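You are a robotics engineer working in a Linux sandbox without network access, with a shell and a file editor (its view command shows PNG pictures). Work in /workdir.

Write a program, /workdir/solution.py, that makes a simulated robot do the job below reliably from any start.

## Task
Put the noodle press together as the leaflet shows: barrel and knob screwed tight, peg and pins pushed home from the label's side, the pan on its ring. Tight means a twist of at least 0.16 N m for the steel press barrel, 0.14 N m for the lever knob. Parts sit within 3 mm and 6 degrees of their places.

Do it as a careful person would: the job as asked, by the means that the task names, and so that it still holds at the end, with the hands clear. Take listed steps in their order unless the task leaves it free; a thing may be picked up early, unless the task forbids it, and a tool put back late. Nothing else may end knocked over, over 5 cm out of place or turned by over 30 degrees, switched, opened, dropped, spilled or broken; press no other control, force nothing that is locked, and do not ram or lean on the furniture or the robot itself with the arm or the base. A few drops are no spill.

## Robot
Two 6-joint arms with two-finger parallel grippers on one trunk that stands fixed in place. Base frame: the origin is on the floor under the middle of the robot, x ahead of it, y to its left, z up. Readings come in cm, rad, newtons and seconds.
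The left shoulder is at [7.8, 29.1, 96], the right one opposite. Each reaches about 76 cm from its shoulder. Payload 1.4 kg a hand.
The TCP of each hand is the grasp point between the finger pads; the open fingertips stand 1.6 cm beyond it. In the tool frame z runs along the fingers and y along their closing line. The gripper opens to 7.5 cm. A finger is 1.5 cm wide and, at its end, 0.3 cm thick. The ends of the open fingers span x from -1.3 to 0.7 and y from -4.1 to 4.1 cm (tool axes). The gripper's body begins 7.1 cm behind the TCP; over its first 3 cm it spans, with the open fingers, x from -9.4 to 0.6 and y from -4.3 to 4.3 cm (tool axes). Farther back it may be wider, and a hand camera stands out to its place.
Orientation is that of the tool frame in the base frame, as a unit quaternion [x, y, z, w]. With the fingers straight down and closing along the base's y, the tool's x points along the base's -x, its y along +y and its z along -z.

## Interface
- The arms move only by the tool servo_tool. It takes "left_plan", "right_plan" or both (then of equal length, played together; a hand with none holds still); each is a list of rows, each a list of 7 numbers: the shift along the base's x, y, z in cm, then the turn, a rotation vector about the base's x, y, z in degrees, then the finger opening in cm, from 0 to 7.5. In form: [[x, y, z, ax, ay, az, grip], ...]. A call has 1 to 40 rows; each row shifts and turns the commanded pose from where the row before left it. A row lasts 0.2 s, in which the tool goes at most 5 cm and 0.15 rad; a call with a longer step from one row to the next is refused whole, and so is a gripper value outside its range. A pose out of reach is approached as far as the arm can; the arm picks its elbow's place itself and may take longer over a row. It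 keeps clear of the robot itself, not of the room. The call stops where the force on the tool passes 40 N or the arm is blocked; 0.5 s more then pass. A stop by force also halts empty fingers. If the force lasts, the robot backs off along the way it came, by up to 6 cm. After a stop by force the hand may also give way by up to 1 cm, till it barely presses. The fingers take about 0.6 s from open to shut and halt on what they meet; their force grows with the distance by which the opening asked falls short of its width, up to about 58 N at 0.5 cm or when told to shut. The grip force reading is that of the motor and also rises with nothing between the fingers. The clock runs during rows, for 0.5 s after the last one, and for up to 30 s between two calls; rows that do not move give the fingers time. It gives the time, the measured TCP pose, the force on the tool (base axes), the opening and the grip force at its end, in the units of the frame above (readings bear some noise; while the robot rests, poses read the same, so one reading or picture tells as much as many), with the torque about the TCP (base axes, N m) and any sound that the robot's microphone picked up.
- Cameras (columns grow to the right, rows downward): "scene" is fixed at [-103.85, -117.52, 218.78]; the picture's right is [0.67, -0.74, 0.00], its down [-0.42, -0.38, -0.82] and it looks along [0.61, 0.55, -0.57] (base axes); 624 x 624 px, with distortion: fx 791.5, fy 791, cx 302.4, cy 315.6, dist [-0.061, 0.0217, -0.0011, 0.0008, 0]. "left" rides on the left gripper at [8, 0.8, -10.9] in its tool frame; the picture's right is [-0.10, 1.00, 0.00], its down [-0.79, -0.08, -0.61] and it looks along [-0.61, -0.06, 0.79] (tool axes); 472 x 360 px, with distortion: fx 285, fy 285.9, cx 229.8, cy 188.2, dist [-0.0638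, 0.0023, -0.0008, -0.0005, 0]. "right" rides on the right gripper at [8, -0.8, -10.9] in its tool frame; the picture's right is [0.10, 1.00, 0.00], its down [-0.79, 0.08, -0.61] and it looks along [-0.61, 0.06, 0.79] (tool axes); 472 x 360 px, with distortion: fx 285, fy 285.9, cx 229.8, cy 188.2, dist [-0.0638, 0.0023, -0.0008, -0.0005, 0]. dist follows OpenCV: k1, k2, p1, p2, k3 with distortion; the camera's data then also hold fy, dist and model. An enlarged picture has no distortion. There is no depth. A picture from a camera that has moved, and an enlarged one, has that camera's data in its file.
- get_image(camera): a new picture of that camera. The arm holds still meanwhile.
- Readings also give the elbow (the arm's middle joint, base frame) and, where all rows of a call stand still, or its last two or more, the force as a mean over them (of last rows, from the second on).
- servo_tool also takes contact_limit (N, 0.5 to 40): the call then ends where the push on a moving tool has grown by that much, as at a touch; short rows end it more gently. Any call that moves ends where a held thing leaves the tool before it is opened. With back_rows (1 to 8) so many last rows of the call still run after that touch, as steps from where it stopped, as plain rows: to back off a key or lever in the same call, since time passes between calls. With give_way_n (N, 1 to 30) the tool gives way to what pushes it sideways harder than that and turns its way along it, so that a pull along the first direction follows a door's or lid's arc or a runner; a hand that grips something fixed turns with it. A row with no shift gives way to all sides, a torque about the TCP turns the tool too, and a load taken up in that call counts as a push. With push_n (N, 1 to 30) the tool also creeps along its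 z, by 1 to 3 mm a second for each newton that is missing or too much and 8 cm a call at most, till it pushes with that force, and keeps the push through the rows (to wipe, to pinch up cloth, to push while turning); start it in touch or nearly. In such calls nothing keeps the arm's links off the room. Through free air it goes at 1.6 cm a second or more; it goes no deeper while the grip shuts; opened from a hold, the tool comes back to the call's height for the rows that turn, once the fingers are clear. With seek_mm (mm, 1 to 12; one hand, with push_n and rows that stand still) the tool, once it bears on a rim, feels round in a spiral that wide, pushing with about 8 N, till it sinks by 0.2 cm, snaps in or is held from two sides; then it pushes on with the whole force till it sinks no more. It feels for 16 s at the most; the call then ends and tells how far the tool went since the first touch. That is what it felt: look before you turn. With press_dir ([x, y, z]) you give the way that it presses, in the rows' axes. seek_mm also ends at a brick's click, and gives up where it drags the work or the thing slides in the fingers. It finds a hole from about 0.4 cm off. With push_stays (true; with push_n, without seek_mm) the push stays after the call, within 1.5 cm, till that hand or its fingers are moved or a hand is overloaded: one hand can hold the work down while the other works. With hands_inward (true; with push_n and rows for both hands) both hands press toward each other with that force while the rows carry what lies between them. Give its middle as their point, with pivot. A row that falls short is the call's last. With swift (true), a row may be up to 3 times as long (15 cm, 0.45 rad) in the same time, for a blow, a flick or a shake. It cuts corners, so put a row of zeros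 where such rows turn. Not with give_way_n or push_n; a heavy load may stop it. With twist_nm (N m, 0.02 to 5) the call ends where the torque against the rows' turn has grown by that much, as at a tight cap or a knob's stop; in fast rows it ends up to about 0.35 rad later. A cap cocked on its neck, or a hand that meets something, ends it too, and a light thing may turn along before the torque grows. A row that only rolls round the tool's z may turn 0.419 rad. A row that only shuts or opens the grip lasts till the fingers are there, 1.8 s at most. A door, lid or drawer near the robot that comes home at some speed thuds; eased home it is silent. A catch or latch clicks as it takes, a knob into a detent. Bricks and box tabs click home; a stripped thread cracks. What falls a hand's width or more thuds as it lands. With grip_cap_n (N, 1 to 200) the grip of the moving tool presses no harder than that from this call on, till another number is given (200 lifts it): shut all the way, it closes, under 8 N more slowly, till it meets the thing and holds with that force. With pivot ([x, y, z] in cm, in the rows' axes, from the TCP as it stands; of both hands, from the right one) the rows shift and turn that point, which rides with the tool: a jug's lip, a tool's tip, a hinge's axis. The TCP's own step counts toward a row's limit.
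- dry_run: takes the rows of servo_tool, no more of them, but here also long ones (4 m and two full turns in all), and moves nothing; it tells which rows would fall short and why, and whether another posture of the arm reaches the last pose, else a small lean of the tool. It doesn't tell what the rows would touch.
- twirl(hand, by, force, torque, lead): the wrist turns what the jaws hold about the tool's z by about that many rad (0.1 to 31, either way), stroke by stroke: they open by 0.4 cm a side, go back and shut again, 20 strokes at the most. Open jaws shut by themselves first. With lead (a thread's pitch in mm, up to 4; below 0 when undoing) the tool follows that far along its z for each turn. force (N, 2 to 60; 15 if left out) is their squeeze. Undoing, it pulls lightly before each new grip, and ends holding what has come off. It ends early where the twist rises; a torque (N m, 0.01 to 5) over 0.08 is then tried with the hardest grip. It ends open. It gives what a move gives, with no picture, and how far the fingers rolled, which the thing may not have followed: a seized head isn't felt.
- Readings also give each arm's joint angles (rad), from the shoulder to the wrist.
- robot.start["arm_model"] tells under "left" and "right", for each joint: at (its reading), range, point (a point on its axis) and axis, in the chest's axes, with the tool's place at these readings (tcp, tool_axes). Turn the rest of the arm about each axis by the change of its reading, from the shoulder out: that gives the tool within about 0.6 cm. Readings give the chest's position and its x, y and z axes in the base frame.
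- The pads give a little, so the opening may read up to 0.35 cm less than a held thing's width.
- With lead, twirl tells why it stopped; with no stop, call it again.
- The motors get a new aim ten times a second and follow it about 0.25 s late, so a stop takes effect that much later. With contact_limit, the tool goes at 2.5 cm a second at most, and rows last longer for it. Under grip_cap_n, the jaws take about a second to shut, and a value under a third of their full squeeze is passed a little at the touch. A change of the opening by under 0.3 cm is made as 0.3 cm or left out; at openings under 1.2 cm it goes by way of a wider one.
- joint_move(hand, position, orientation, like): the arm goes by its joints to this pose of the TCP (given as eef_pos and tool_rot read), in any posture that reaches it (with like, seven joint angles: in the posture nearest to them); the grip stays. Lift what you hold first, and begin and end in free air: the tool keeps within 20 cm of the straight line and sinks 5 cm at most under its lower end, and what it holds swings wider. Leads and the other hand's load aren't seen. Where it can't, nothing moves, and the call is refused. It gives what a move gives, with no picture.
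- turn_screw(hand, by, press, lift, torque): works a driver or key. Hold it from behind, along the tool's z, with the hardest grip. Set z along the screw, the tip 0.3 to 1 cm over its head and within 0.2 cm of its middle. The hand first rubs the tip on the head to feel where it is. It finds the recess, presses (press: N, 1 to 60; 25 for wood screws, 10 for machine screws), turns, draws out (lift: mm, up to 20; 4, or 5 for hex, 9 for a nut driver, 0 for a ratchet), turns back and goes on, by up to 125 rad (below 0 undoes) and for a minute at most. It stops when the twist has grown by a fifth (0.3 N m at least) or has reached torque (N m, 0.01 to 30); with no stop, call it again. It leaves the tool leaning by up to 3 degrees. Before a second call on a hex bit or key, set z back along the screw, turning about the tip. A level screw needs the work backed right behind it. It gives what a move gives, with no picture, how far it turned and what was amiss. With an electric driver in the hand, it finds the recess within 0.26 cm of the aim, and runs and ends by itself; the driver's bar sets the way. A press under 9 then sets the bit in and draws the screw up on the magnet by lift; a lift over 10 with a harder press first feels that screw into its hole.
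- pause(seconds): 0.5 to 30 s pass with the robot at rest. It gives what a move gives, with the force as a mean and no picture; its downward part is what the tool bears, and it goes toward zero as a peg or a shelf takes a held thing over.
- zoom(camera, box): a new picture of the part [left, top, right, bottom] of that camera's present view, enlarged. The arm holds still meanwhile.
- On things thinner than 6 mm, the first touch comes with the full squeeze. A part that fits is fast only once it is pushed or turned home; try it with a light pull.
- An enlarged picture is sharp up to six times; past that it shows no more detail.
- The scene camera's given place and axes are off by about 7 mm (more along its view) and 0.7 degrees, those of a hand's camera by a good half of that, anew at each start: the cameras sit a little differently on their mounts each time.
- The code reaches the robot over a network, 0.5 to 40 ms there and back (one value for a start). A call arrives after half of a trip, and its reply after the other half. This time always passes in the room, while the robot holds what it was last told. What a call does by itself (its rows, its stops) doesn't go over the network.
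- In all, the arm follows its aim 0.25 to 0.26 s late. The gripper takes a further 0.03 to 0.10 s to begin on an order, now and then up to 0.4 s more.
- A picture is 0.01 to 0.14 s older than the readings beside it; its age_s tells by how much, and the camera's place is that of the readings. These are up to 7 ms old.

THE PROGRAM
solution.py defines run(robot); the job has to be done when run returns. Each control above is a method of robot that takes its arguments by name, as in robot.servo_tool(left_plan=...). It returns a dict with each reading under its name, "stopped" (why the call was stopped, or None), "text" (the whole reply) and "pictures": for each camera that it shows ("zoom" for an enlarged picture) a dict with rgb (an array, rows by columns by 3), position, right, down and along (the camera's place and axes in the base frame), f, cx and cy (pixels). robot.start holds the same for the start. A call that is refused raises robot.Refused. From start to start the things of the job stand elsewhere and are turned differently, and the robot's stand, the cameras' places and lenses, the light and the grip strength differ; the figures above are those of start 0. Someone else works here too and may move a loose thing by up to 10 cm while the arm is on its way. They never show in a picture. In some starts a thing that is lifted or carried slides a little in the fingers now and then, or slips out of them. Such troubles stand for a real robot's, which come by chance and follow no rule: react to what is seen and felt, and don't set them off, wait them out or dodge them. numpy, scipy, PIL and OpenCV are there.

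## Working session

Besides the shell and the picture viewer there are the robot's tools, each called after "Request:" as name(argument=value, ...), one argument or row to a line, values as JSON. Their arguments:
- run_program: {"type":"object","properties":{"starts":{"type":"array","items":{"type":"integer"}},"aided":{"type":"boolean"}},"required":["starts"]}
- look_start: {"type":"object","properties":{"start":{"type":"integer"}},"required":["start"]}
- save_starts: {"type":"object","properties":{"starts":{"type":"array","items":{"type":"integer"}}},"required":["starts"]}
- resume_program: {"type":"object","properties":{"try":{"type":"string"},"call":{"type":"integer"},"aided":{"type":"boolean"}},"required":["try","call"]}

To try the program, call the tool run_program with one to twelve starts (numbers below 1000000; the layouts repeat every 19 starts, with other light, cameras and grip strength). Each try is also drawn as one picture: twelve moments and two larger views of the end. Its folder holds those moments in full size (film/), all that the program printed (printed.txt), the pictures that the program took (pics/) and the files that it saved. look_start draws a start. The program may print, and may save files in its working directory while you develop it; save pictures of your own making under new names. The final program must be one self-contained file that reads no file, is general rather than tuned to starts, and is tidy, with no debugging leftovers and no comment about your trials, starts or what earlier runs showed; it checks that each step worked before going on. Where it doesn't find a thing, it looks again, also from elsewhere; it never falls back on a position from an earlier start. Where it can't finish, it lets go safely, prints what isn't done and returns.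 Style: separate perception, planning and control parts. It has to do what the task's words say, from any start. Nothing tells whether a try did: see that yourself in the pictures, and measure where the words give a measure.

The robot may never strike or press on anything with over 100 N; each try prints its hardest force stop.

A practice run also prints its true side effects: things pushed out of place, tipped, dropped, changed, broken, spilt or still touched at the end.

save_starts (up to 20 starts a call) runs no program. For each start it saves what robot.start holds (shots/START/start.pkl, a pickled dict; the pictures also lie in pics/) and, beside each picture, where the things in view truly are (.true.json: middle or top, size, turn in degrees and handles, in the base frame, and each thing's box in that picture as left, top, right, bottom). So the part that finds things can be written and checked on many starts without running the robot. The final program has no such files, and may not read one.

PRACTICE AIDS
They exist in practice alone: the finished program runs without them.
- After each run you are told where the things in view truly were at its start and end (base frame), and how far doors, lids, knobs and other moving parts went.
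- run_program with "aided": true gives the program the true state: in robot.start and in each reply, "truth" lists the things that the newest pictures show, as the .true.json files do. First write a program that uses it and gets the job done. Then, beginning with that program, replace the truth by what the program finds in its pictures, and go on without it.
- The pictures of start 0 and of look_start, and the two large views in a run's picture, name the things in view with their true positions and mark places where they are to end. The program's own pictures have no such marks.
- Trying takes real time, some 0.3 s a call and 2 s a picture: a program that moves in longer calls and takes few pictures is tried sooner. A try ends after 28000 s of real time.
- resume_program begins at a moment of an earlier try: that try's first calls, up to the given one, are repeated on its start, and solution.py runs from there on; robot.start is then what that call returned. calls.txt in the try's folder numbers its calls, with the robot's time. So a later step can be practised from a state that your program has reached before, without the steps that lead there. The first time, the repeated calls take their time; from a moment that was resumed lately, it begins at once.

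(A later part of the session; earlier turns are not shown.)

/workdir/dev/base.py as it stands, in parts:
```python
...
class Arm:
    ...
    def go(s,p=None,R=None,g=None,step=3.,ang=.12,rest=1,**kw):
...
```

Request:
run_program(
  starts=[0],
)

```text
start 0: the program ran to its end; ended at 9 s after 14 calls; force stops 0; side effects: none; picture: runs/003_start0/film.png
truly, at the start (base frame, cm): noodle press stand middle [52.9, 15.2, 83.9], turned -87.0 degrees; brass noodle die middle [61.3, 42.9, 75.2], turned -36.0 degrees; forked plunger middle [52.4, 40.0, 79.0], turned 163.0 degrees; press upright middle [55.1, -18.6, 82.5], turned 0.0 degrees; press upright middle [36.4, 24.6, 82.5], turned -130.0 degrees; head block middle [34.7, 3.2, 74.9], turned -87.0 degrees; press lever middle [28.0, 31.1, 75.3], turned 93.0 degrees; long wooden peg middle [29.9, 10.4, 74.6], turned -104.0 degrees; red-headed steel pin middle [30.4, -24.8, 74.6], turned -137.0 degrees; red-headed steel pin middle [56.5, -25.8, 74.6], turned 82.0 degrees; small noodle pan middle [44.7, 57.0, 76.0], turned -162.0 degrees; steel press barrel middle [38.3, 40.7, 76.5], turned 119.0 degrees; lever knob middle [63.6, -7.6, 75.7], turned -87.0 degrees; pin rest middle [34.5, -10.0, 75.0], turned -90.0 degrees; slotted block middle [52.0, -7.0, 75.3], turned -90.0 degrees
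truly, at the end (base frame, cm): noodle press stand middle [52.9, 15.2, 83.9], turned -87.0 degrees; brass noodle die middle [61.3, 42.9, 75.2], turned -36.0 degrees; forked plunger middle [52.4, 40.0, 79.0], turned 163.0 degrees; press upright middle [55.1, -18.6, 82.5], turned 0.0 degrees; press upright middle [36.4, 24.6, 82.5], turned -130.0 degrees; head block middle [34.7, 3.2, 74.9], turned -87.0 degrees; press lever middle [28.0, 31.1, 75.3], turned 93.0 degrees; long wooden peg middle [29.9, 10.4, 74.6], turned -104.0 degrees; red-headed steel pin middle [30.4, -24.8, 74.6], turned -137.0 degrees; red-headed steel pin middle [56.5, -25.8, 74.6], turned 82.0 degrees; small noodle pan middle [44.7, 57.0, 76.0], turned -162.0 degrees; steel press barrel middle [38.3, 40.7, 76.5], turned 119.0 degrees; lever knob middle [63.6, -7.6, 75.7], turned -87.0 degrees; slotted block middle [52.0, -7.0, 75.3], turned -90.0 degrees; noodle press leaflet middle [80.0, 12.8, 87.3], turned -93.0 degrees; pin rest middle [34.5, -10.0, 75.0], turned -90.0 degrees
right t 0.9 cmd [ 25. -50. 110.] err [ 1.24  2.87 -6.74] [-0.92 -1.03 -0.57] F [-3.1, 2.3, -2.9] None []
time: 0.9
left_eef_pos: [29.79, 15.33, 100.3]
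left_tool_rot: [0.004, 1.0, 0.003, 0.004]
left_contact_force: [-0.3, 0.3, -0.9]
left_torque: [-0.02, 0.01, -0.01]
left_grip_width: 7.5
left_finger_force: 0.1
left_joint angles: [0.485, 0.175, 0.0, 1.543, 1.421, 1.578, 0.476]
left_elbow: [11.79, 26.9, 121.99]
right_eef_pos: [26.24, -47.13, 103.26]
right_tool_rot: [0.01, 1.0, -0.012, 0.007]
right_contact_force: [-3.1, 2.3, -2.9]
right_torque: [-0.06, -0.1, -0.03]
right_grip_width: 7.5
right_finger_force: 0.0
right_joint angles: [-0.604, 0.105, 0.0, 1.503, 1.51, 1.581, -0.585]
right_elbow: [9.89, -32.7, 122.31]
right hand out of reach, approached as far as the arm can: row 2 (row 2: joint 4 at its end (1 is at the shoulder); short by 2.0 cm and 0.0 rad)
right joints allow a turn about the tool's z of: [2.793, -1.396]
chest position: [-0.01, -0.01, 96.02]
chest axes: [[1.0, 0.0, 0.0], [0.0, 1.0, 0.0], [0.0, 0.0, 1.0]]
right t 1.9 cmd [ 25. -50. 110.] err [ 1.23  2.87 -6.8 ] [-0.81 -0.91 -0.22] F [-3.5, 2.6, -3.4] None []
right t 2.6 cmd [ 25. -50. 111.] err [ 1.3   2.82 -7.73] [-0.81 -1.03 -0.22] F [-3.5, 3.8, -3.1] None []
right t 3.3 cmd [ 25. -50. 112.] err [ 1.32  2.8  -8.7 ] [-0.81 -1.14 -0.22] F [-3.7, 3.4, -3.6] None []
right t 4.2 cmd [ 25. -50. 111.] err [ 1.04  2.94 -8.16] [-0.35 -0.46 -0.23] F [0.6, -0.8, 2.3] None []
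right t 5.1 cmd [ 25. -50. 110.] err [ 1.    2.99 -8.45] [ 0.    0.23 -0.23] F [2.1, -2.3, 2.9] None []
left t 6.0 cmd [ 30.  15. 110.] err [-0.14  0.31 -7.01] [-0.58 -0.8  -0.  ] F [-4.7, 2.2, -2.8] None []
left t 7.6 cmd [ 40.  10. 108.] err [-0.93  0.68 -6.69] [-0.19  1.47 -0.27] F [-5.0, 3.9, -3.0] None []
left t 9.1 cmd [ 52.  10. 108.] err [-0.76 -0.4  -5.87] [-1.97 -4.6   0.58] F [-8.4, 2.4, -5.5] None []
1.73 times; it has an f, cx and cy of its own
{'stopped': None, 'text': 'left hand would fall short: row 1, 2, 3 (row 1: joint 4 at its end (1 is at the shoulder); short by 9.8 cm and 0.0 rad; no clear posture reaches the last pose from here)', 'left hand would fall short': 'row 1, 2, 3 (row 1: joint 4 at its end (1 is at the shoulder); short by 9.8 cm and 0.0 rad; no clear posture reaches the last pose from here)', 'pictures': {}}
```

```bash
cd /workdir; ls runs/003_start0/pics; cat runs/003_start0/calls.txt; python3 -c "
from PIL import Image
import glob
for f in sorted(glob.glob('runs/003_start0/pics/*.png')): print(f,Image.open(f).size)"
```

```text
000_left.json
000_left.png
000_right.json
000_right.png
000_scene.json
000_scene.png
008_zoom.json
008_zoom.png
011_left.json
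011_left.png
013_left.json
013_left.png
014_zoom.json
014_zoom.png
1 0.9 s servo_tool
2 1.9 s servo_tool
3 2.6 s servo_tool
4 3.3 s servo_tool
5 4.2 s servo_tool
6 5.1 s servo_tool
7 5.1 s zoom
8 6.0 s servo_tool
9 7.6 s servo_tool
10 7.6 s get_image
11 9.1 s servo_tool
12 9.1 s get_image
13 9.1 s zoom
14 9.1 s dry_run
runs/003_start0/pics/000_left.png (472, 360)
runs/003_start0/pics/000_right.png (472, 360)
runs/003_start0/pics/000_scene.png (624, 624)
runs/003_start0/pics/008_zoom.png (624, 624)
runs/003_start0/pics/011_left.png (472, 360)
runs/003_start0/pics/013_left.png (472, 360)
runs/003_start0/pics/014_zoom.png (472, 357)
```

View /workdir/runs/003_start0/pics/013_left.png

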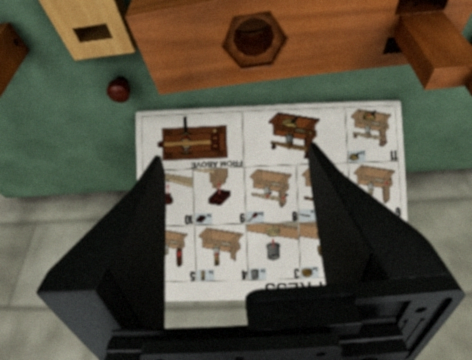

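View /workdir/runs/003_start0/pics/008_zoom.png

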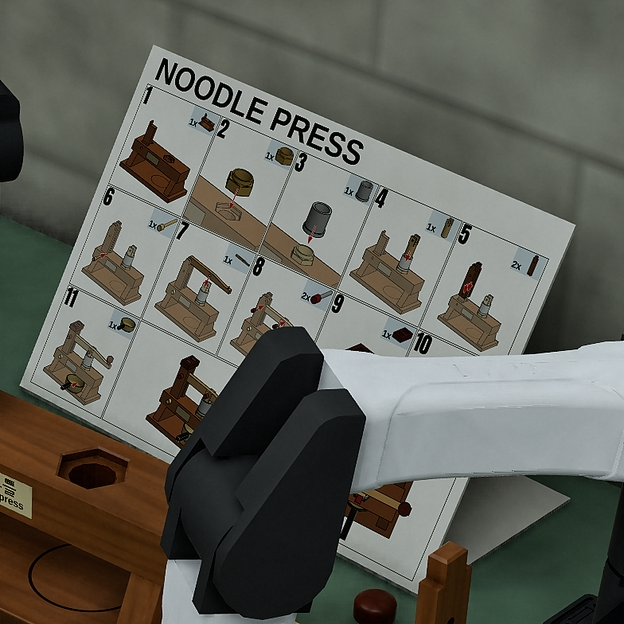

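```bash
cd /workdir; cat > /tmp/k.py <<'EOF'
import pickle,numpy as np
from scipy.spatial.transform import Rotation as Rot
np.set_printoptions(precision=3, suppress=True, linewidth=160)
for s in (0,1,2,7,14):
  st=pickle.load(open(f'shots/{s}/start.pkl','rb'))
  print(s,st['chest position'],st['chest axes'],st['left_eef_pos'],st['right_eef_pos'], st['pictures']['scene']['position'],st['pictures']['scene']['along'])
  for h in ('left','right'):
    m=st['arm_model'][h]
    P=np.array(m['point']);A=np.array(m['axis']);at=np.array(m['at']);tcp=np.array(m['tcp']);T=np.array(m['tool_axes']).T
    # bring to zero
    for i in range(6,-1,-1):
        if i==2: continue
        R=Rot.from_rotvec(-A[i]/np.linalg.norm(A[i])*at[i]).as_matrix()
        tcp=R@(tcp-P[i])+P[i];T=R@T
        for j in range(i+1,7):
            P[j]=R@(P[j]-P[i])+P[i];A[j]=R@A[j]
    if s<2: print(h,np.c_[P,A],tcp,T,sep='\n')
print({k:(v if k!='rgb' else v.shape) for k,v in st['pictures']['left'].items()})
EOF
python3 /tmp/k.py
```

```text
0 [-0.01, -0.01, 96.02] [[1.0, -0.0002, 0.0], [0.0002, 1.0, 0.0], [0.0, 0.0, 1.0]] [29.79, 15.32, 100.3] [26.68, -45.63, 100.2] [-103.85 -117.52  218.78] [ 0.613  0.55  -0.567]
left
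[[ 6.    30.    -4.09   0.     0.    -1.   ]
 [ 7.999 30.003 -0.    -0.     1.     0.   ]
 [ 7.999 30.003 -0.     0.     0.     0.   ]
 [ 7.995 30.002 26.402 -0.     1.    -0.   ]
 [ 1.993 30.001 50.904 -0.     1.    -0.   ]
 [-1.953 30.    58.306 -1.    -0.    -0.   ]
 [ 1.995 26.473 58.308 -0.     1.    -0.   ]]
[ 6.399 13.37  58.312]
[[ 1. -0.  0.]
 [ 0.  0. -1.]
 [ 0.  1.  0.]]
right
[[  6.    -30.     -4.09    0.      0.      1.   ]
 [  7.998 -30.001   0.      0.      1.      0.   ]
 [  7.998 -30.001   0.      0.      0.      0.   ]
 [  8.002 -29.998  26.4     0.      1.      0.   ]
 [  2.    -29.996  50.901   0.      1.     -0.   ]
 [ -1.945 -30.002  58.304   1.     -0.     -0.   ]
 [  2.011 -26.475  58.299  -0.      1.      0.   ]]
[  6.402 -13.376  58.307]
[[ 1. -0. -0.]
 [ 0. -0.  1.]
 [-0. -1.  0.]]
1 [-0.0, 0.0, 96.0] [[1.0, -0.0002, 0.0], [0.0002, 1.0, 0.0], [0.0, 0.0, 1.0]] [28.99, 16.33, 100.43] [28.2, -43.45, 100.19] [  3.18 -61.69 206.39] [ 0.243  0.459 -0.854]
left
[[ 6.    30.    -4.09   0.     0.    -1.   ]
 [ 7.999 30.     0.    -0.     1.     0.   ]
 [ 7.999 30.     0.     0.     0.     0.   ]
 [ 8.005 29.996 26.4   -0.     1.     0.   ]
 [ 2.001 29.995 50.892 -0.     1.     0.   ]
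 [-1.958 29.999 58.294 -1.    -0.    -0.   ]
 [ 1.998 26.471 58.295 -0.     1.    -0.   ]]
[ 6.399 13.371 58.297]
[[ 1. -0.  0.]
 [ 0. -0. -1.]
 [ 0.  1.  0.]]
right
[[  6.    -30.     -4.09    0.      0.      1.   ]
 [  7.999 -29.996   0.      0.      1.      0.   ]
 [  7.999 -29.996   0.      0.      0.      0.   ]
 [  8.003 -29.997  26.398   0.      1.      0.   ]
 [  1.994 -29.997  50.898   0.      1.     -0.   ]
 [ -1.957 -29.998  58.298   1.     -0.      0.   ]
 [  1.998 -26.469  58.3     0.      1.     -0.   ]]
[  6.398 -13.368  58.305]
[[ 1.  0.  0.]
 [-0.  0.  1.]
 [ 0. -1. -0.]]
2 [0.01, 0.0, 96.01] [[1.0, 0.0, 0.0], [0.0, 1.0, 0.0], [0.0, 0.0, 1.0]] [26.09, 46.4, 100.1] [26.47, -45.91, 100.14] [ 15.1  -48.05 175.09] [ 0.189  0.487 -0.853]
7 [0.02, -0.0, 95.99] [[1.0, 0.0, 0.0], [0.0, 1.0, 0.0], [0.0, 0.0, 1.0]] [23.75, 49.35, 100.15] [28.5, -43.16, 100.04] [  7.62 -41.14 181.2 ] [ 0.309  0.384 -0.87 ]
14 [0.01, -0.01, 96.01] [[1.0, 0.0, 0.0], [0.0, 1.0, 0.0], [0.0, 0.0, 1.0]] [26.64, 29.42, 100.27] [39.6, -30.46, 88.37] [-19.74 136.04 219.73] [ 0.329 -0.578 -0.747]
{'position': array([ 18.69,  30.08, 111.14]), 'right': array([0.1  , 0.995, 0.014]), 'down': array([ 0.786, -0.087,  0.612]), 'along': array([ 0.61 , -0.051, -0.791]), 'f': 285.0, 'cx': 229.8, 'cy': 188.2, 'fy': 285.9, 'dist': array([-0.064,  0.002, -0.001, -0.001,  0.   ]), 'model': 'radial', 'age_s': 0.048, 'rgb': (360, 472, 3)}
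```

```bash
cd /workdir; cat > /tmp/k.py <<'EOF'
import pickle,numpy as np,cv2
np.set_printoptions(precision=2, suppress=True, linewidth=160)
ims=[]
for s in range(19):
  st=pickle.load(open(f'shots/{s}/start.pkl','rb'))
  p=st['pictures']['scene']
  print(s,np.array(st['left_eef_pos']),np.array(st['right_eef_pos']),np.array(st['left_tool_rot']),np.array(st['right_tool_rot']), p['position'],p['f'],p['rgb'].shape, st['pictures']['left']['f'],st['pictures']['left']['rgb'].shape)
  im=cv2.resize(p['rgb'],(400,400),interpolation=cv2.INTER_AREA).copy(); cv2.putText(im,str(s),(5,20),0,.7,(255,255,0),2); ims.append(im)
ims.append(ims[0]*0)
cv2.imwrite('/tmp/m.png',np.vstack([np.hstack(ims[i*5:i*5+5]) for i in range(4)])[...,::-1])
EOF
python3 /tmp/k.py
```

```text
0 [ 29.79  15.32 100.3 ] [ 26.68 -45.63 100.2 ] [0. 1. 0. 0.] [ 0.01  1.   -0.   -0.  ] [-103.85 -117.52  218.78] 791.5 (624, 624, 3) 285.0 (360, 472, 3)
1 [ 28.99  16.33 100.43] [ 28.2  -43.45 100.19] [ 0.01  1.   -0.   -0.  ] [ 0.  1. -0. -0.] [  3.18 -61.69 206.39] 772.1 (624, 624, 3) 285.0 (360, 472, 3)
2 [ 26.09  46.4  100.1 ] [ 26.47 -45.91 100.14] [-0.    1.    0.01 -0.  ] [ 0.01  1.   -0.01 -0.  ] [ 15.1  -48.05 175.09] 600.3 (624, 624, 3) 285.0 (360, 472, 3)
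3 [ 28.37  17.73 102.58] [ 28.9  -41.58 100.13] [0.01 1.   0.   0.  ] [ 0.01  1.   -0.   -0.01] [ -6.37  86.01 155.08] 567.6 (624, 624, 3) 285.0 (360, 472, 3)
4 [ 29.77  14.67 100.5 ] [ 25.76 -46.81 102.53] [ 0.    1.   -0.01 -0.  ] [ 0.01  1.   -0.    0.  ] [  3.58 -52.86 169.46] 606.3 (624, 624, 3) 285.0 (360, 472, 3)
5 [ 26.18  46.46 100.14] [ 30.02 -14.15 100.43] [-0.01  1.    0.   -0.  ] [-0.    1.    0.01 -0.  ] [ -2.96 -89.07 222.97] 791.5 (624, 624, 3) 285.0 (360, 472, 3)
6 [ 23.89  49.31 100.09] [ 25.94  -8.45 100.33] [-0.    1.    0.   -0.01] [-0.01  1.   -0.    0.  ] [-29.97 109.97 224.24] 791.5 (624, 624, 3) 285.0 (360, 472, 3)
7 [ 23.75  49.35 100.15] [ 28.5  -43.16 100.04] [-0.  1. -0. -0.] [ 0.    1.   -0.   -0.01] [  7.62 -41.14 181.2 ] 592.1 (624, 624, 3) 285.0 (360, 472, 3)
8 [ 23.92  49.46 100.18] [ 28.3  -43.01 100.11] [-0.  1.  0. -0.] [ 0.01  1.   -0.   -0.01] [  8.98 -43.47 178.86] 561.7 (624, 624, 3) 285.0 (360, 472, 3)
9 [ 27.5   33.17 100.24] [ 39.6  -30.06  88.36] [0.01 1.   0.01 0.  ] [-0.01  1.   -0.01  0.  ] [-13.28  78.1  159.61] 508.9 (624, 624, 3) 285.0 (360, 472, 3)
10 [ 31.18  24.39 100.48] [ 29.03 -42.44 102.21] [0. 1. 0. 0.] [ 0.01  1.   -0.   -0.  ] [-10.28 -34.04 172.03] 669.2 (624, 624, 3) 285.0 (360, 472, 3)
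11 [ 26.45  46.3  100.21] [ 26.55 -46.57 100.12] [-0.  1.  0. -0.] [ 0.01  1.   -0.   -0.  ] [  2.75  95.7  199.63] 657.7 (624, 624, 3) 285.0 (360, 472, 3)
12 [ 30.38  14.4  100.39] [ 26.22  -7.73 100.3 ] [0.   1.   0.   0.01] [-0.01  1.    0.    0.  ] [  7.73  94.84 145.62] 622.6 (624, 624, 3) 285.0 (360, 472, 3)
13 [ 22.59  50.1  100.16] [ 28.95 -41.65 100.2 ] [-0.01  1.    0.01 -0.  ] [ 0.01  1.   -0.   -0.01] [ -3.6  -16.57 219.22] 786.7 (624, 624, 3) 285.0 (360, 472, 3)
14 [ 26.64  29.42 100.27] [ 39.6  -30.46  88.37] [0.   1.   0.01 0.  ] [-0.  1. -0.  0.] [-19.74 136.04 219.73] 791.5 (624, 624, 3) 285.0 (360, 472, 3)
15 [ 28.78  17.18 100.41] [ 26.17  -7.1  100.49] [0. 1. 0. 0.] [-0.  1.  0. -0.] [ 12.57 -33.82 175.5 ] 673.1 (624, 624, 3) 285.0 (360, 472, 3)
16 [ 28.31  17.84 100.43] [ 27.93 -43.94 100.14] [0. 1. 0. 0.] [ 0.  1. -0. -0.] [ 20.51  92.9  160.51] 631.4 (624, 624, 3) 285.0 (360, 472, 3)
17 [ 26.86   5.48 100.53] [ 31.65 -23.39 100.33] [0.01 1.   0.   0.01] [-0.    1.    0.01 -0.  ] [ 22.84  92.2  142.6 ] 674.0 (624, 624, 3) 285.0 (360, 472, 3)
18 [ 30.57  13.23 100.5 ] [ 26.66 -46.17 100.27] [ 0.01  1.   -0.    0.  ] [ 0.  1.  0. -0.] [ 12.26  74.06 165.82] 580.9 (624, 624, 3) 285.0 (360, 472, 3)
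```

View /tmp/m.png

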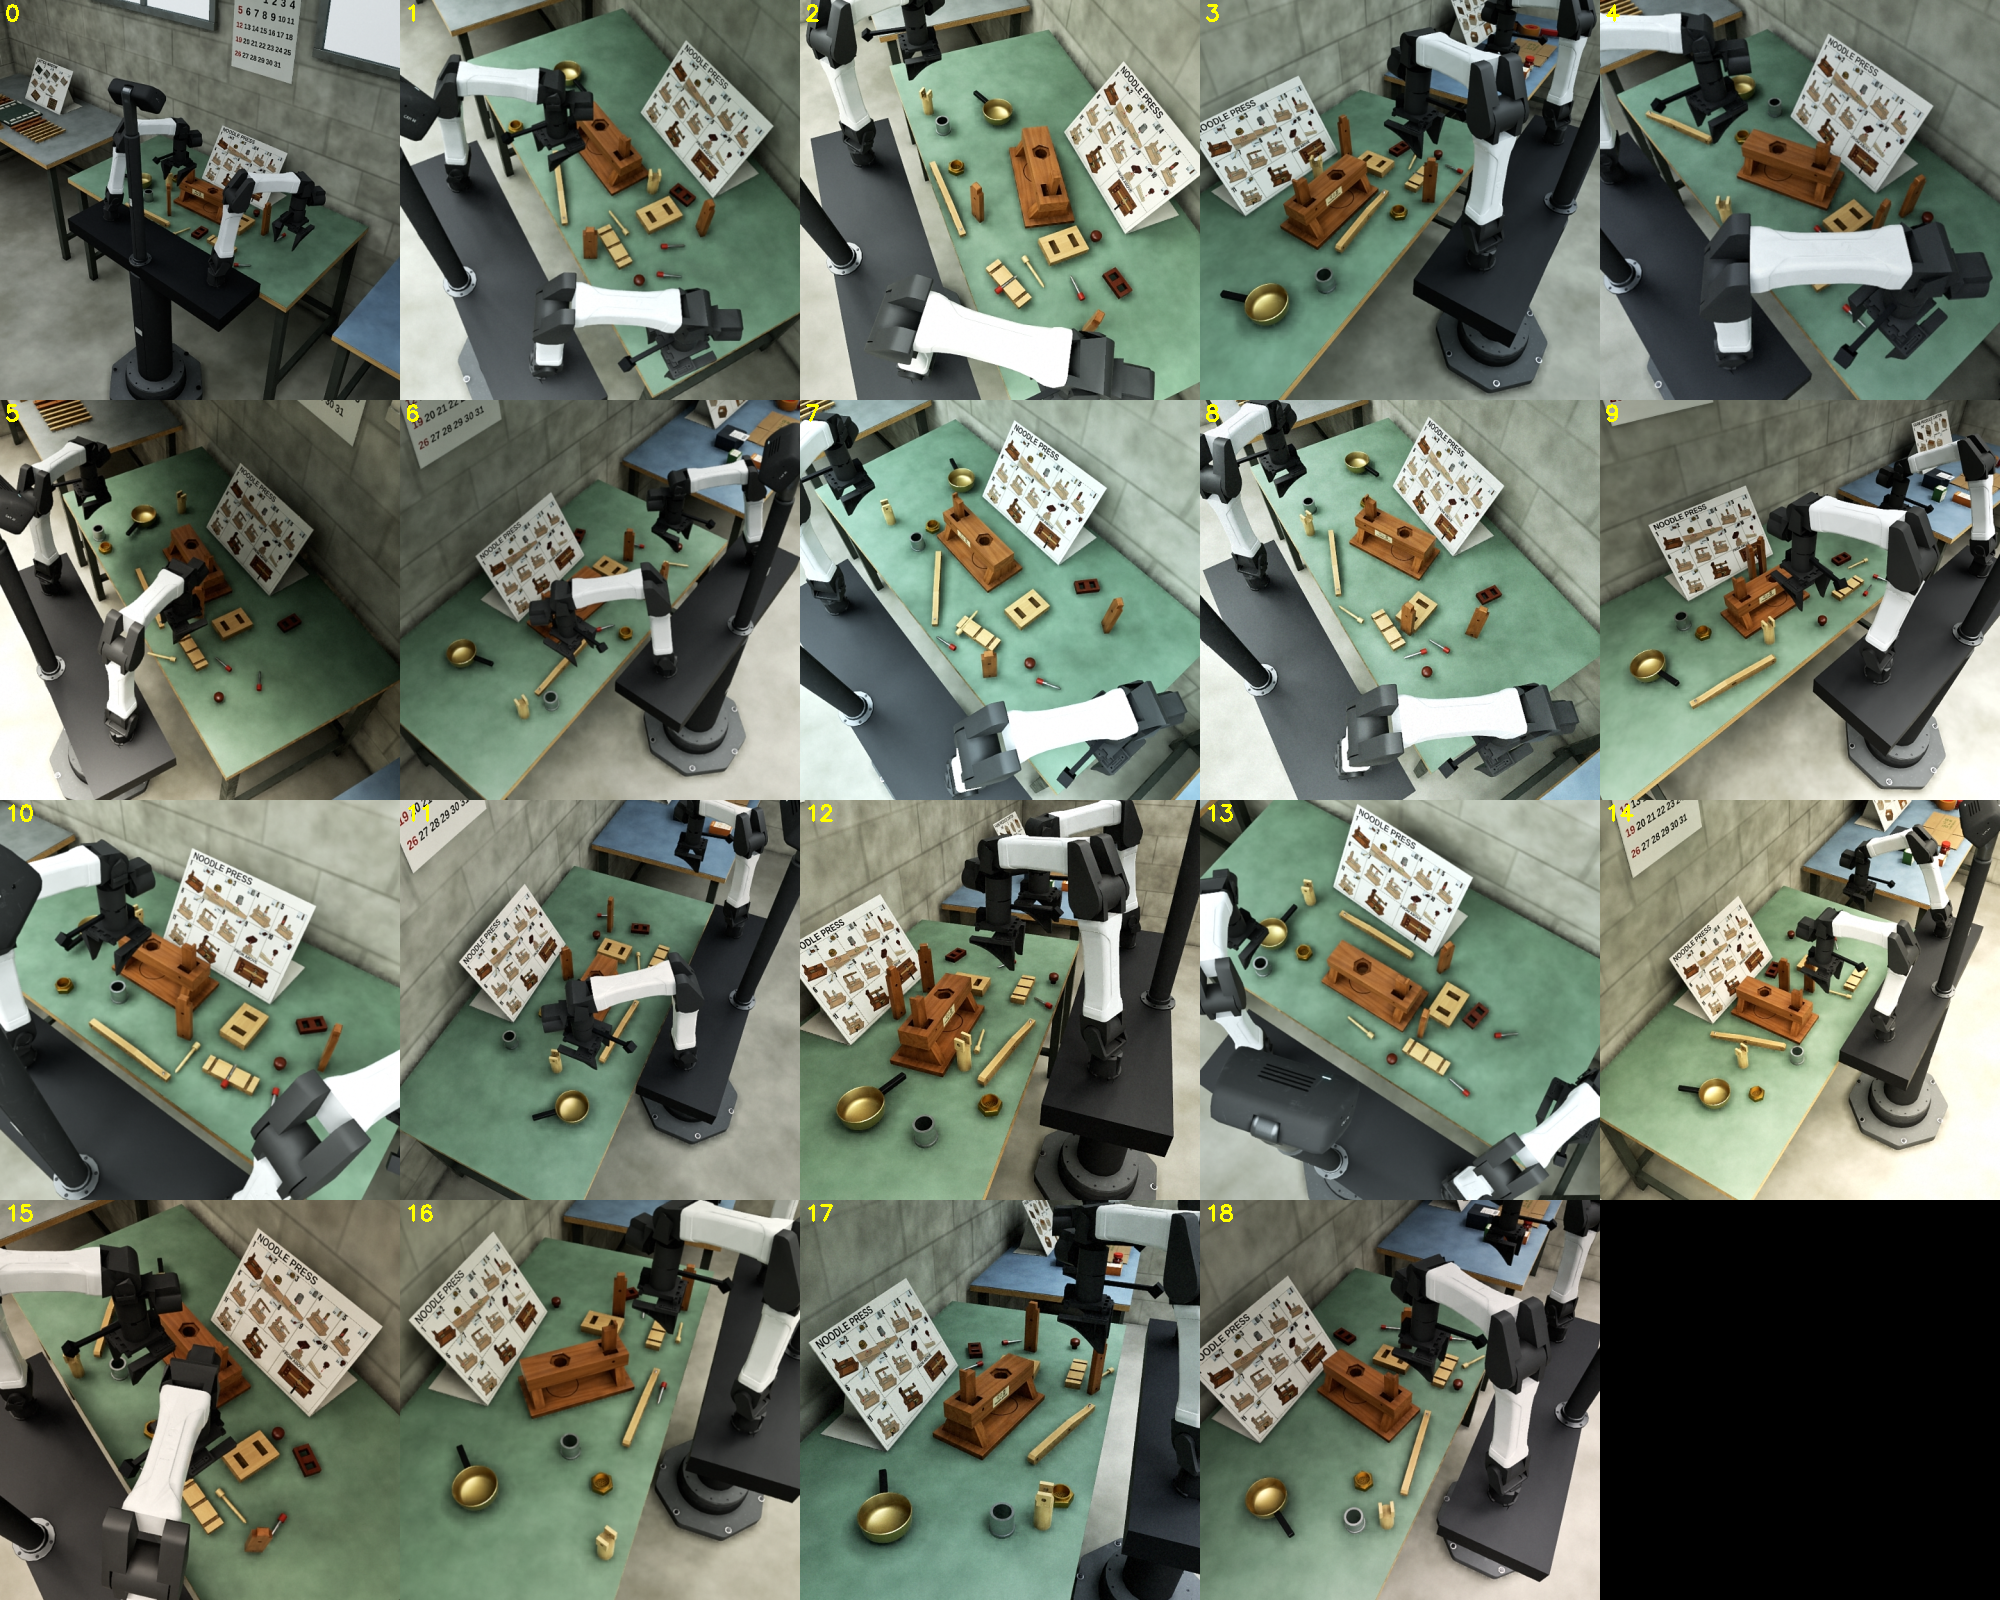

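```bash
cd /workdir; cat dev/base.py > solution.py; cat >> solution.py <<'EOF'
def run(robot):
    for y in (50,130,210):
        for x in (320,410,500):
            robot.zoom(camera='scene', box=[x,y,x+104,y+104+ (20 if y==210 else 0)])
EOF
```

```text
(no output)
```

Request:
run_program(
  starts=[15],
)

```text
start 15: the program ran to its end; ended at 0 s after 9 calls; force stops 0; side effects: none; picture: runs/004_start15/film.png
truly, at the start (base frame, cm): noodle press stand middle [52.1, 24.1, 83.9], turned 91.0 degrees; brass noodle die middle [30.9, 12.7, 75.2], turned -130.0 degrees; forked plunger middle [22.5, 40.3, 79.0], turned 56.0 degrees; press upright middle [34.2, -25.3, 82.5], turned -36.0 degrees; press upright middle [33.1, 4.2, 82.5], turned -46.0 degrees; head block middle [58.2, -15.7, 74.9], turned -16.0 degrees; press lever middle [38.7, 52.4, 75.3], turned 49.0 degrees; long wooden peg middle [35.8, -14.6, 74.6], turned -174.0 degrees; red-headed steel pin middle [22.6, 6.1, 74.6], turned 18.0 degrees; red-headed steel pin middle [41.3, -24.6, 74.6], turned 110.0 degrees; small noodle pan middle [60.1, 56.2, 76.0], turned 153.0 degrees; steel press barrel middle [32.3, 33.7, 76.5], turned -48.0 degrees; lever knob middle [56.4, -6.3, 75.7], turned -96.0 degrees; pin rest middle [29.5, -10.0, 75.0], turned -90.0 degrees; slotted block middle [47.0, -7.0, 75.3], turned -90.0 degrees
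truly, at the end (base frame, cm): noodle press stand middle [52.1, 24.1, 83.9], turned 91.0 degrees; brass noodle die middle [30.9, 12.7, 75.2], turned -130.0 degrees; forked plunger middle [22.5, 40.3, 79.0], turned 56.0 degrees; press upright middle [34.2, -25.3, 82.5], turned -36.0 degrees; press upright middle [33.1, 4.2, 82.5], turned -46.0 degrees; head block middle [58.2, -15.7, 74.9], turned -16.0 degrees; press lever middle [38.7, 52.4, 75.3], turned 49.0 degrees; long wooden peg middle [35.8, -14.6, 74.6], turned -174.0 degrees; red-headed steel pin middle [22.6, 6.1, 74.6], turned 18.0 degrees; red-headed steel pin middle [41.3, -24.6, 74.6], turned 110.0 degrees; small noodle pan middle [60.1, 56.2, 76.0], turned 153.0 degrees; steel press barrel middle [32.3, 33.7, 76.5], turned -48.0 degrees; lever knob middle [56.4, -6.3, 75.7], turned -96.0 degrees; pin rest middle [29.5, -10.0, 75.0], turned -90.0 degrees; slotted block middle [47.0, -7.0, 75.3], turned -90.0 degrees
```

```bash
cd /workdir; cat > /tmp/k.py <<'EOF'
import pickle,numpy as np,cv2,json,glob
# stitch zooms into one picture
F=673.1*6
can=np.zeros((2000,2000,3),np.uint8)
for f in sorted(glob.glob('runs/004_start15/pics/*zoom.json')):
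    j=json.load(open(f)); im=cv2.imread(f[:-4]+'png')
    s=F/j['f']; M=np.array([[s,0,-j['cx']*s+(-50)],[0,s,-j['cy']*s+1620]])
    w=cv2.warpAffine(im,M,(2000,2000)); m=cv2.warpAffine(np.full(im.shape[:2],255,np.uint8),M,(2000,2000))==255
    can[m]=w[m]
cv2.imwrite('/tmp/can.png',can)
cv2.imwrite('/tmp/m.png',cv2.resize(can,None,fx=.4,fy=.4))
EOF
python3 /tmp/k.py
```

```text
(no output)
```

View /tmp/m.png

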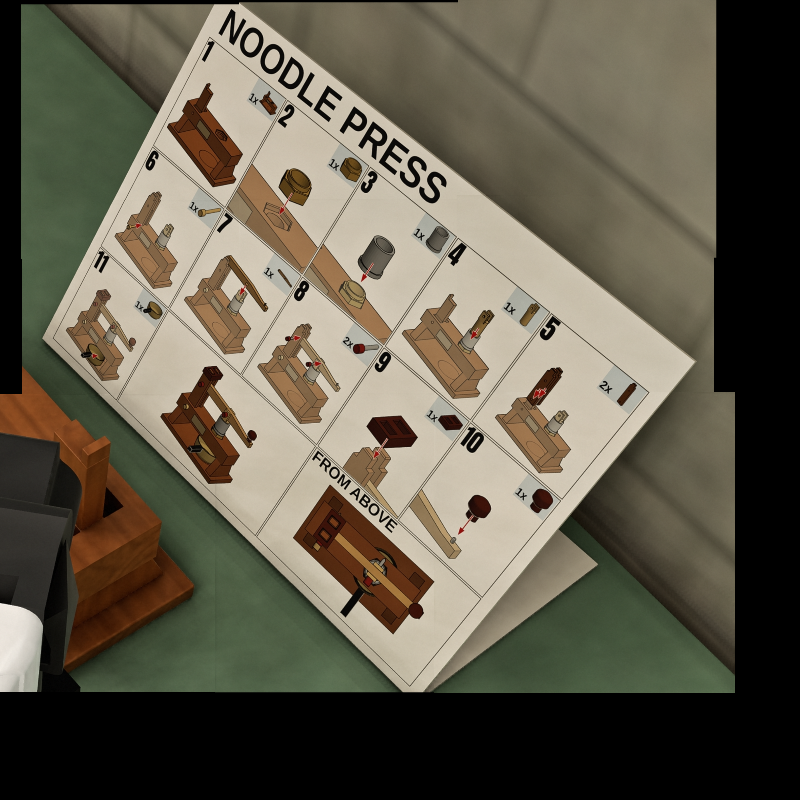

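```bash
cd /workdir; cat > /tmp/k.py <<'EOF'
import numpy as np,cv2
can=cv2.imread('/tmp/can.png')
src=np.float32([[222,-10],[696,361],[420,700],[43,341]])*2.5
W,H=1800,1400
M=cv2.getPerspectiveTransform(src,np.float32([[0,0],[W,0],[W,H],[0,H]]))
cv2.imwrite('/tmp/m.png',cv2.warpPerspective(can,M,(W,H),flags=cv2.INTER_CUBIC))
EOF
python3 /tmp/k.py; cp /tmp/m.png dev/leaflet.png
```

```text
(no output)
```

View /tmp/m.png

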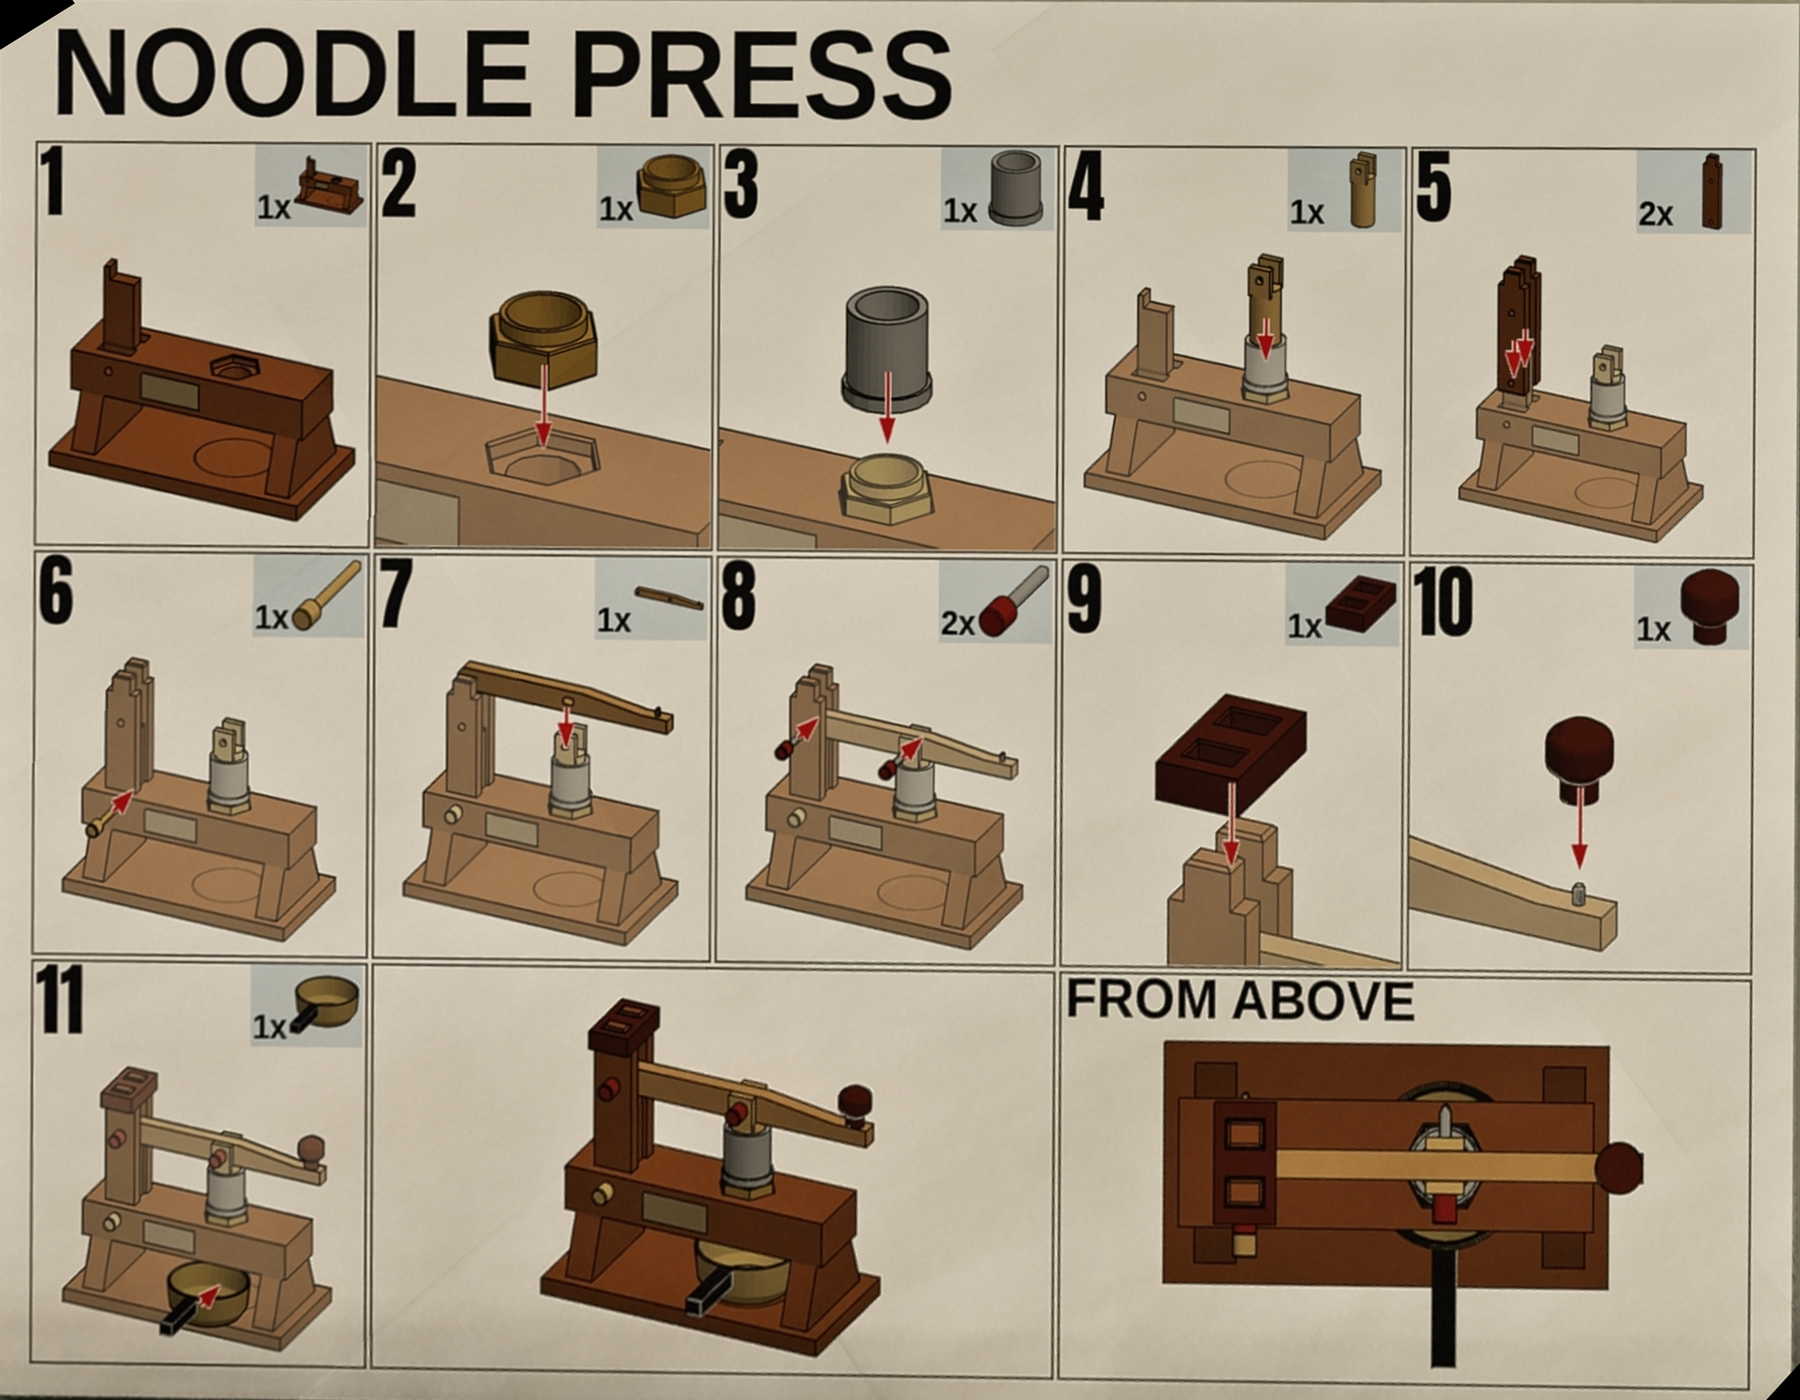

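```bash
cd /workdir
cat dev/base.py > solution.py; cat >> solution.py <<'EOF'
def run(robot):
    L=Arm(robot,'left'); R=Arm(robot,'right')
    R.go([30,-45,92])
    R.go()
    R.go()
    for d in ([.2,0,0],[0,.2,0],[0,0,.2],[0,0,-.2],[-.2,0,0]):
        print('dir',d)
        for i in range(6):
            R.go(R.p+d)
    for d in ([3,0,0],[-3,0,0],[0,3,0],[0,-3,0],[0,0,3],[0,0,-3],[12,0,0],[0,0,-8],[0,0,8],[-12,0,0]):
        print('dir',d)
        r=R.go(R.p+d)
    print(r['text'])
    r=robot.pause(seconds=3); print(r['text'])
EOF
```

```text
(no output)
```

Request:
run_program(
  starts=[0],
)

```text
start 0: the program ran to its end; ended at 45 s after 44 calls; force stops 0; side effects: none; picture: runs/005_start0/film.png
truly, at the start (base frame, cm): noodle press stand middle [52.9, 15.2, 83.9], turned -87.0 degrees; brass noodle die middle [61.3, 42.9, 75.2], turned -36.0 degrees; forked plunger middle [52.4, 40.0, 79.0], turned 163.0 degrees; press upright middle [55.1, -18.6, 82.5], turned 0.0 degrees; press upright middle [36.4, 24.6, 82.5], turned -130.0 degrees; head block middle [34.7, 3.2, 74.9], turned -87.0 degrees; press lever middle [28.0, 31.1, 75.3], turned 93.0 degrees; long wooden peg middle [29.9, 10.4, 74.6], turned -104.0 degrees; red-headed steel pin middle [30.4, -24.8, 74.6], turned -137.0 degrees; red-headed steel pin middle [56.5, -25.8, 74.6], turned 82.0 degrees; small noodle pan middle [44.7, 57.0, 76.0], turned -162.0 degrees; steel press barrel middle [38.3, 40.7, 76.5], turned 119.0 degrees; lever knob middle [63.6, -7.6, 75.7], turned -87.0 degrees; pin rest middle [34.5, -10.0, 75.0], turned -90.0 degrees; slotted block middle [52.0, -7.0, 75.3], turned -90.0 degrees
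truly, at the end (base frame, cm): noodle press stand middle [52.9, 15.2, 83.9], turned -87.0 degrees; brass noodle die middle [61.3, 42.9, 75.2], turned -36.0 degrees; forked plunger middle [52.4, 40.0, 79.0], turned 163.0 degrees; press upright middle [55.1, -18.6, 82.5], turned 0.0 degrees; press upright middle [36.4, 24.6, 82.5], turned -130.0 degrees; head block middle [34.7, 3.2, 74.9], turned -87.0 degrees; press lever middle [28.0, 31.1, 75.3], turned 93.0 degrees; long wooden peg middle [29.9, 10.4, 74.6], turned -104.0 degrees; red-headed steel pin middle [30.4, -24.8, 74.6], turned -137.0 degrees; red-headed steel pin middle [56.5, -25.8, 74.6], turned 82.0 degrees; small noodle pan middle [44.7, 57.0, 76.0], turned -162.0 degrees; steel press barrel middle [38.3, 40.7, 76.5], turned 119.0 degrees; lever knob middle [63.6, -7.6, 75.7], turned -87.0 degrees; pin rest middle [34.5, -10.0, 75.0], turned -90.0 degrees; slotted block middle [52.0, -7.0, 75.3], turned -90.0 degrees
 -40.8  92. ] err [-0.1  -0.2  -0.14] [0.35 0.92 0.68] F [5.0, -2.0, 0.5] None []
dir [0, -3, 0]
right t 34.3 cmd [ 30.  -43.8  92. ] err [-0.57  0.56 -0.15] [ 0.23  0.45 -0.58] F [-4.2, 3.9, -1.1] None []
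dir [0, 0, 3]
right t 35.2 cmd [ 30.  -43.8  95. ] err [ 0.02  0.28 -0.67] [ 0.    0.23 -0.23] F [-2.3, 2.1, -2.3] None []
dir [0, 0, -3]
right t 36.1 cmd [ 30.  -43.8  92. ] err [0.11 0.19 0.72] [-0.23 -0.57 -0.23] F [0.6, 0.0, 2.8] None []
dir [12, 0, 0]
right t 37.6 cmd [ 42.  -43.8  92. ] err [ 0.19 -0.06  0.41] [-0.35 -1.26  0.46] F [-7.6, 1.8, -2.5] None []
dir [0, 0, -8]
right t 39.0 cmd [ 42.  -43.8  84. ] err [ 0.03 -0.11  0.89] [-0.12 -0.46  0.23] F [0.2, -1.1, 1.6] None []
dir [0, 0, 8]
right t 40.3 cmd [ 42.  -43.8  92. ] err [-0.13  0.08 -0.95] [0.35 0.92 0.22] F [-1.3, 0.2, -2.8] None []
dir [-12, 0, 0]
right t 41.8 cmd [ 30.  -43.8  92. ] err [ 0.14  0.25 -0.03] [ 0.46  1.14 -0.46] F [4.5, -2.0, 0.9] None []
time: 41.8
left_eef_pos: [29.79, 15.33, 100.3]
left_tool_rot: [0.004, 1.0, 0.003, 0.004]
left_contact_force: [-0.8, 0.8, -0.8]
left_torque: [-0.02, -0.01, 0.02]
left_grip_width: 7.5
left_finger_force: 0.1
left_joint angles: [0.485, 0.175, 0.0, 1.543, 1.421, 1.578, 0.476]
left_elbow: [11.79, 26.9, 121.99]
right_eef_pos: [30.14, -43.55, 91.97]
right_tool_rot: [0.009, 1.0, 0.0, -0.012]
right_contact_force: [4.5, -2.0, 0.9]
right_torque: [0.04, 0.08, -0.05]
right_grip_width: 7.5
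right_finger_force: 0.0
right_joint angles: [-0.442, 0.215, 0.0, 1.833, 1.117, 1.58, -0.424]
right_elbow: [12.9, -33.31, 121.8]
right joints allow a turn about the tool's z of: [2.618, -1.571]
chest position: [-0.01, -0.01, 96.02]
chest axes: [[1.0, 0.0, 0.0], [0.0, 1.0, 0.0], [0.0, 0.0, 1.0]]
time: 45.3
left_eef_pos: [29.79, 15.33, 100.3]
left_tool_rot: [0.004, 1.0, 0.003, 0.004]
left_contact_force: [-0.7, -0.3, 0.1]
left_mean force: [-0.03, 0.09, 0.1]
left_torque: [0.01, -0.01, 0.01]
left_grip_width: 7.5
left_finger_force: 0.0
left_joint angles: [0.485, 0.175, 0.0, 1.543, 1.421, 1.578, 0.476]
left_elbow: [11.79, 26.9, 121.99]
right_eef_pos: [30.22, -43.63, 91.96]
right_tool_rot: [0.007, 1.0, -0.001, -0.01]
right_contact_force: [4.4, -1.0, 0.9]
right_mean force: [4.22, -1.35, 0.7]
right_torque: [0.02, 0.04, -0.05]
right_grip_width: 7.5
right_finger_force: 0.1
right_joint angles: [-0.442, 0.215, 0.0, 1.833, 1.112, 1.58, -0.426]
right_elbow: [12.89, -33.21, 121.83]
chest position: [-0.01, -0.01, 96.02]
chest axes: [[1.0, 0.0, 0.0], [0.0, 1.0, 0.0], [0.0, 0.0, 1.0]]
```

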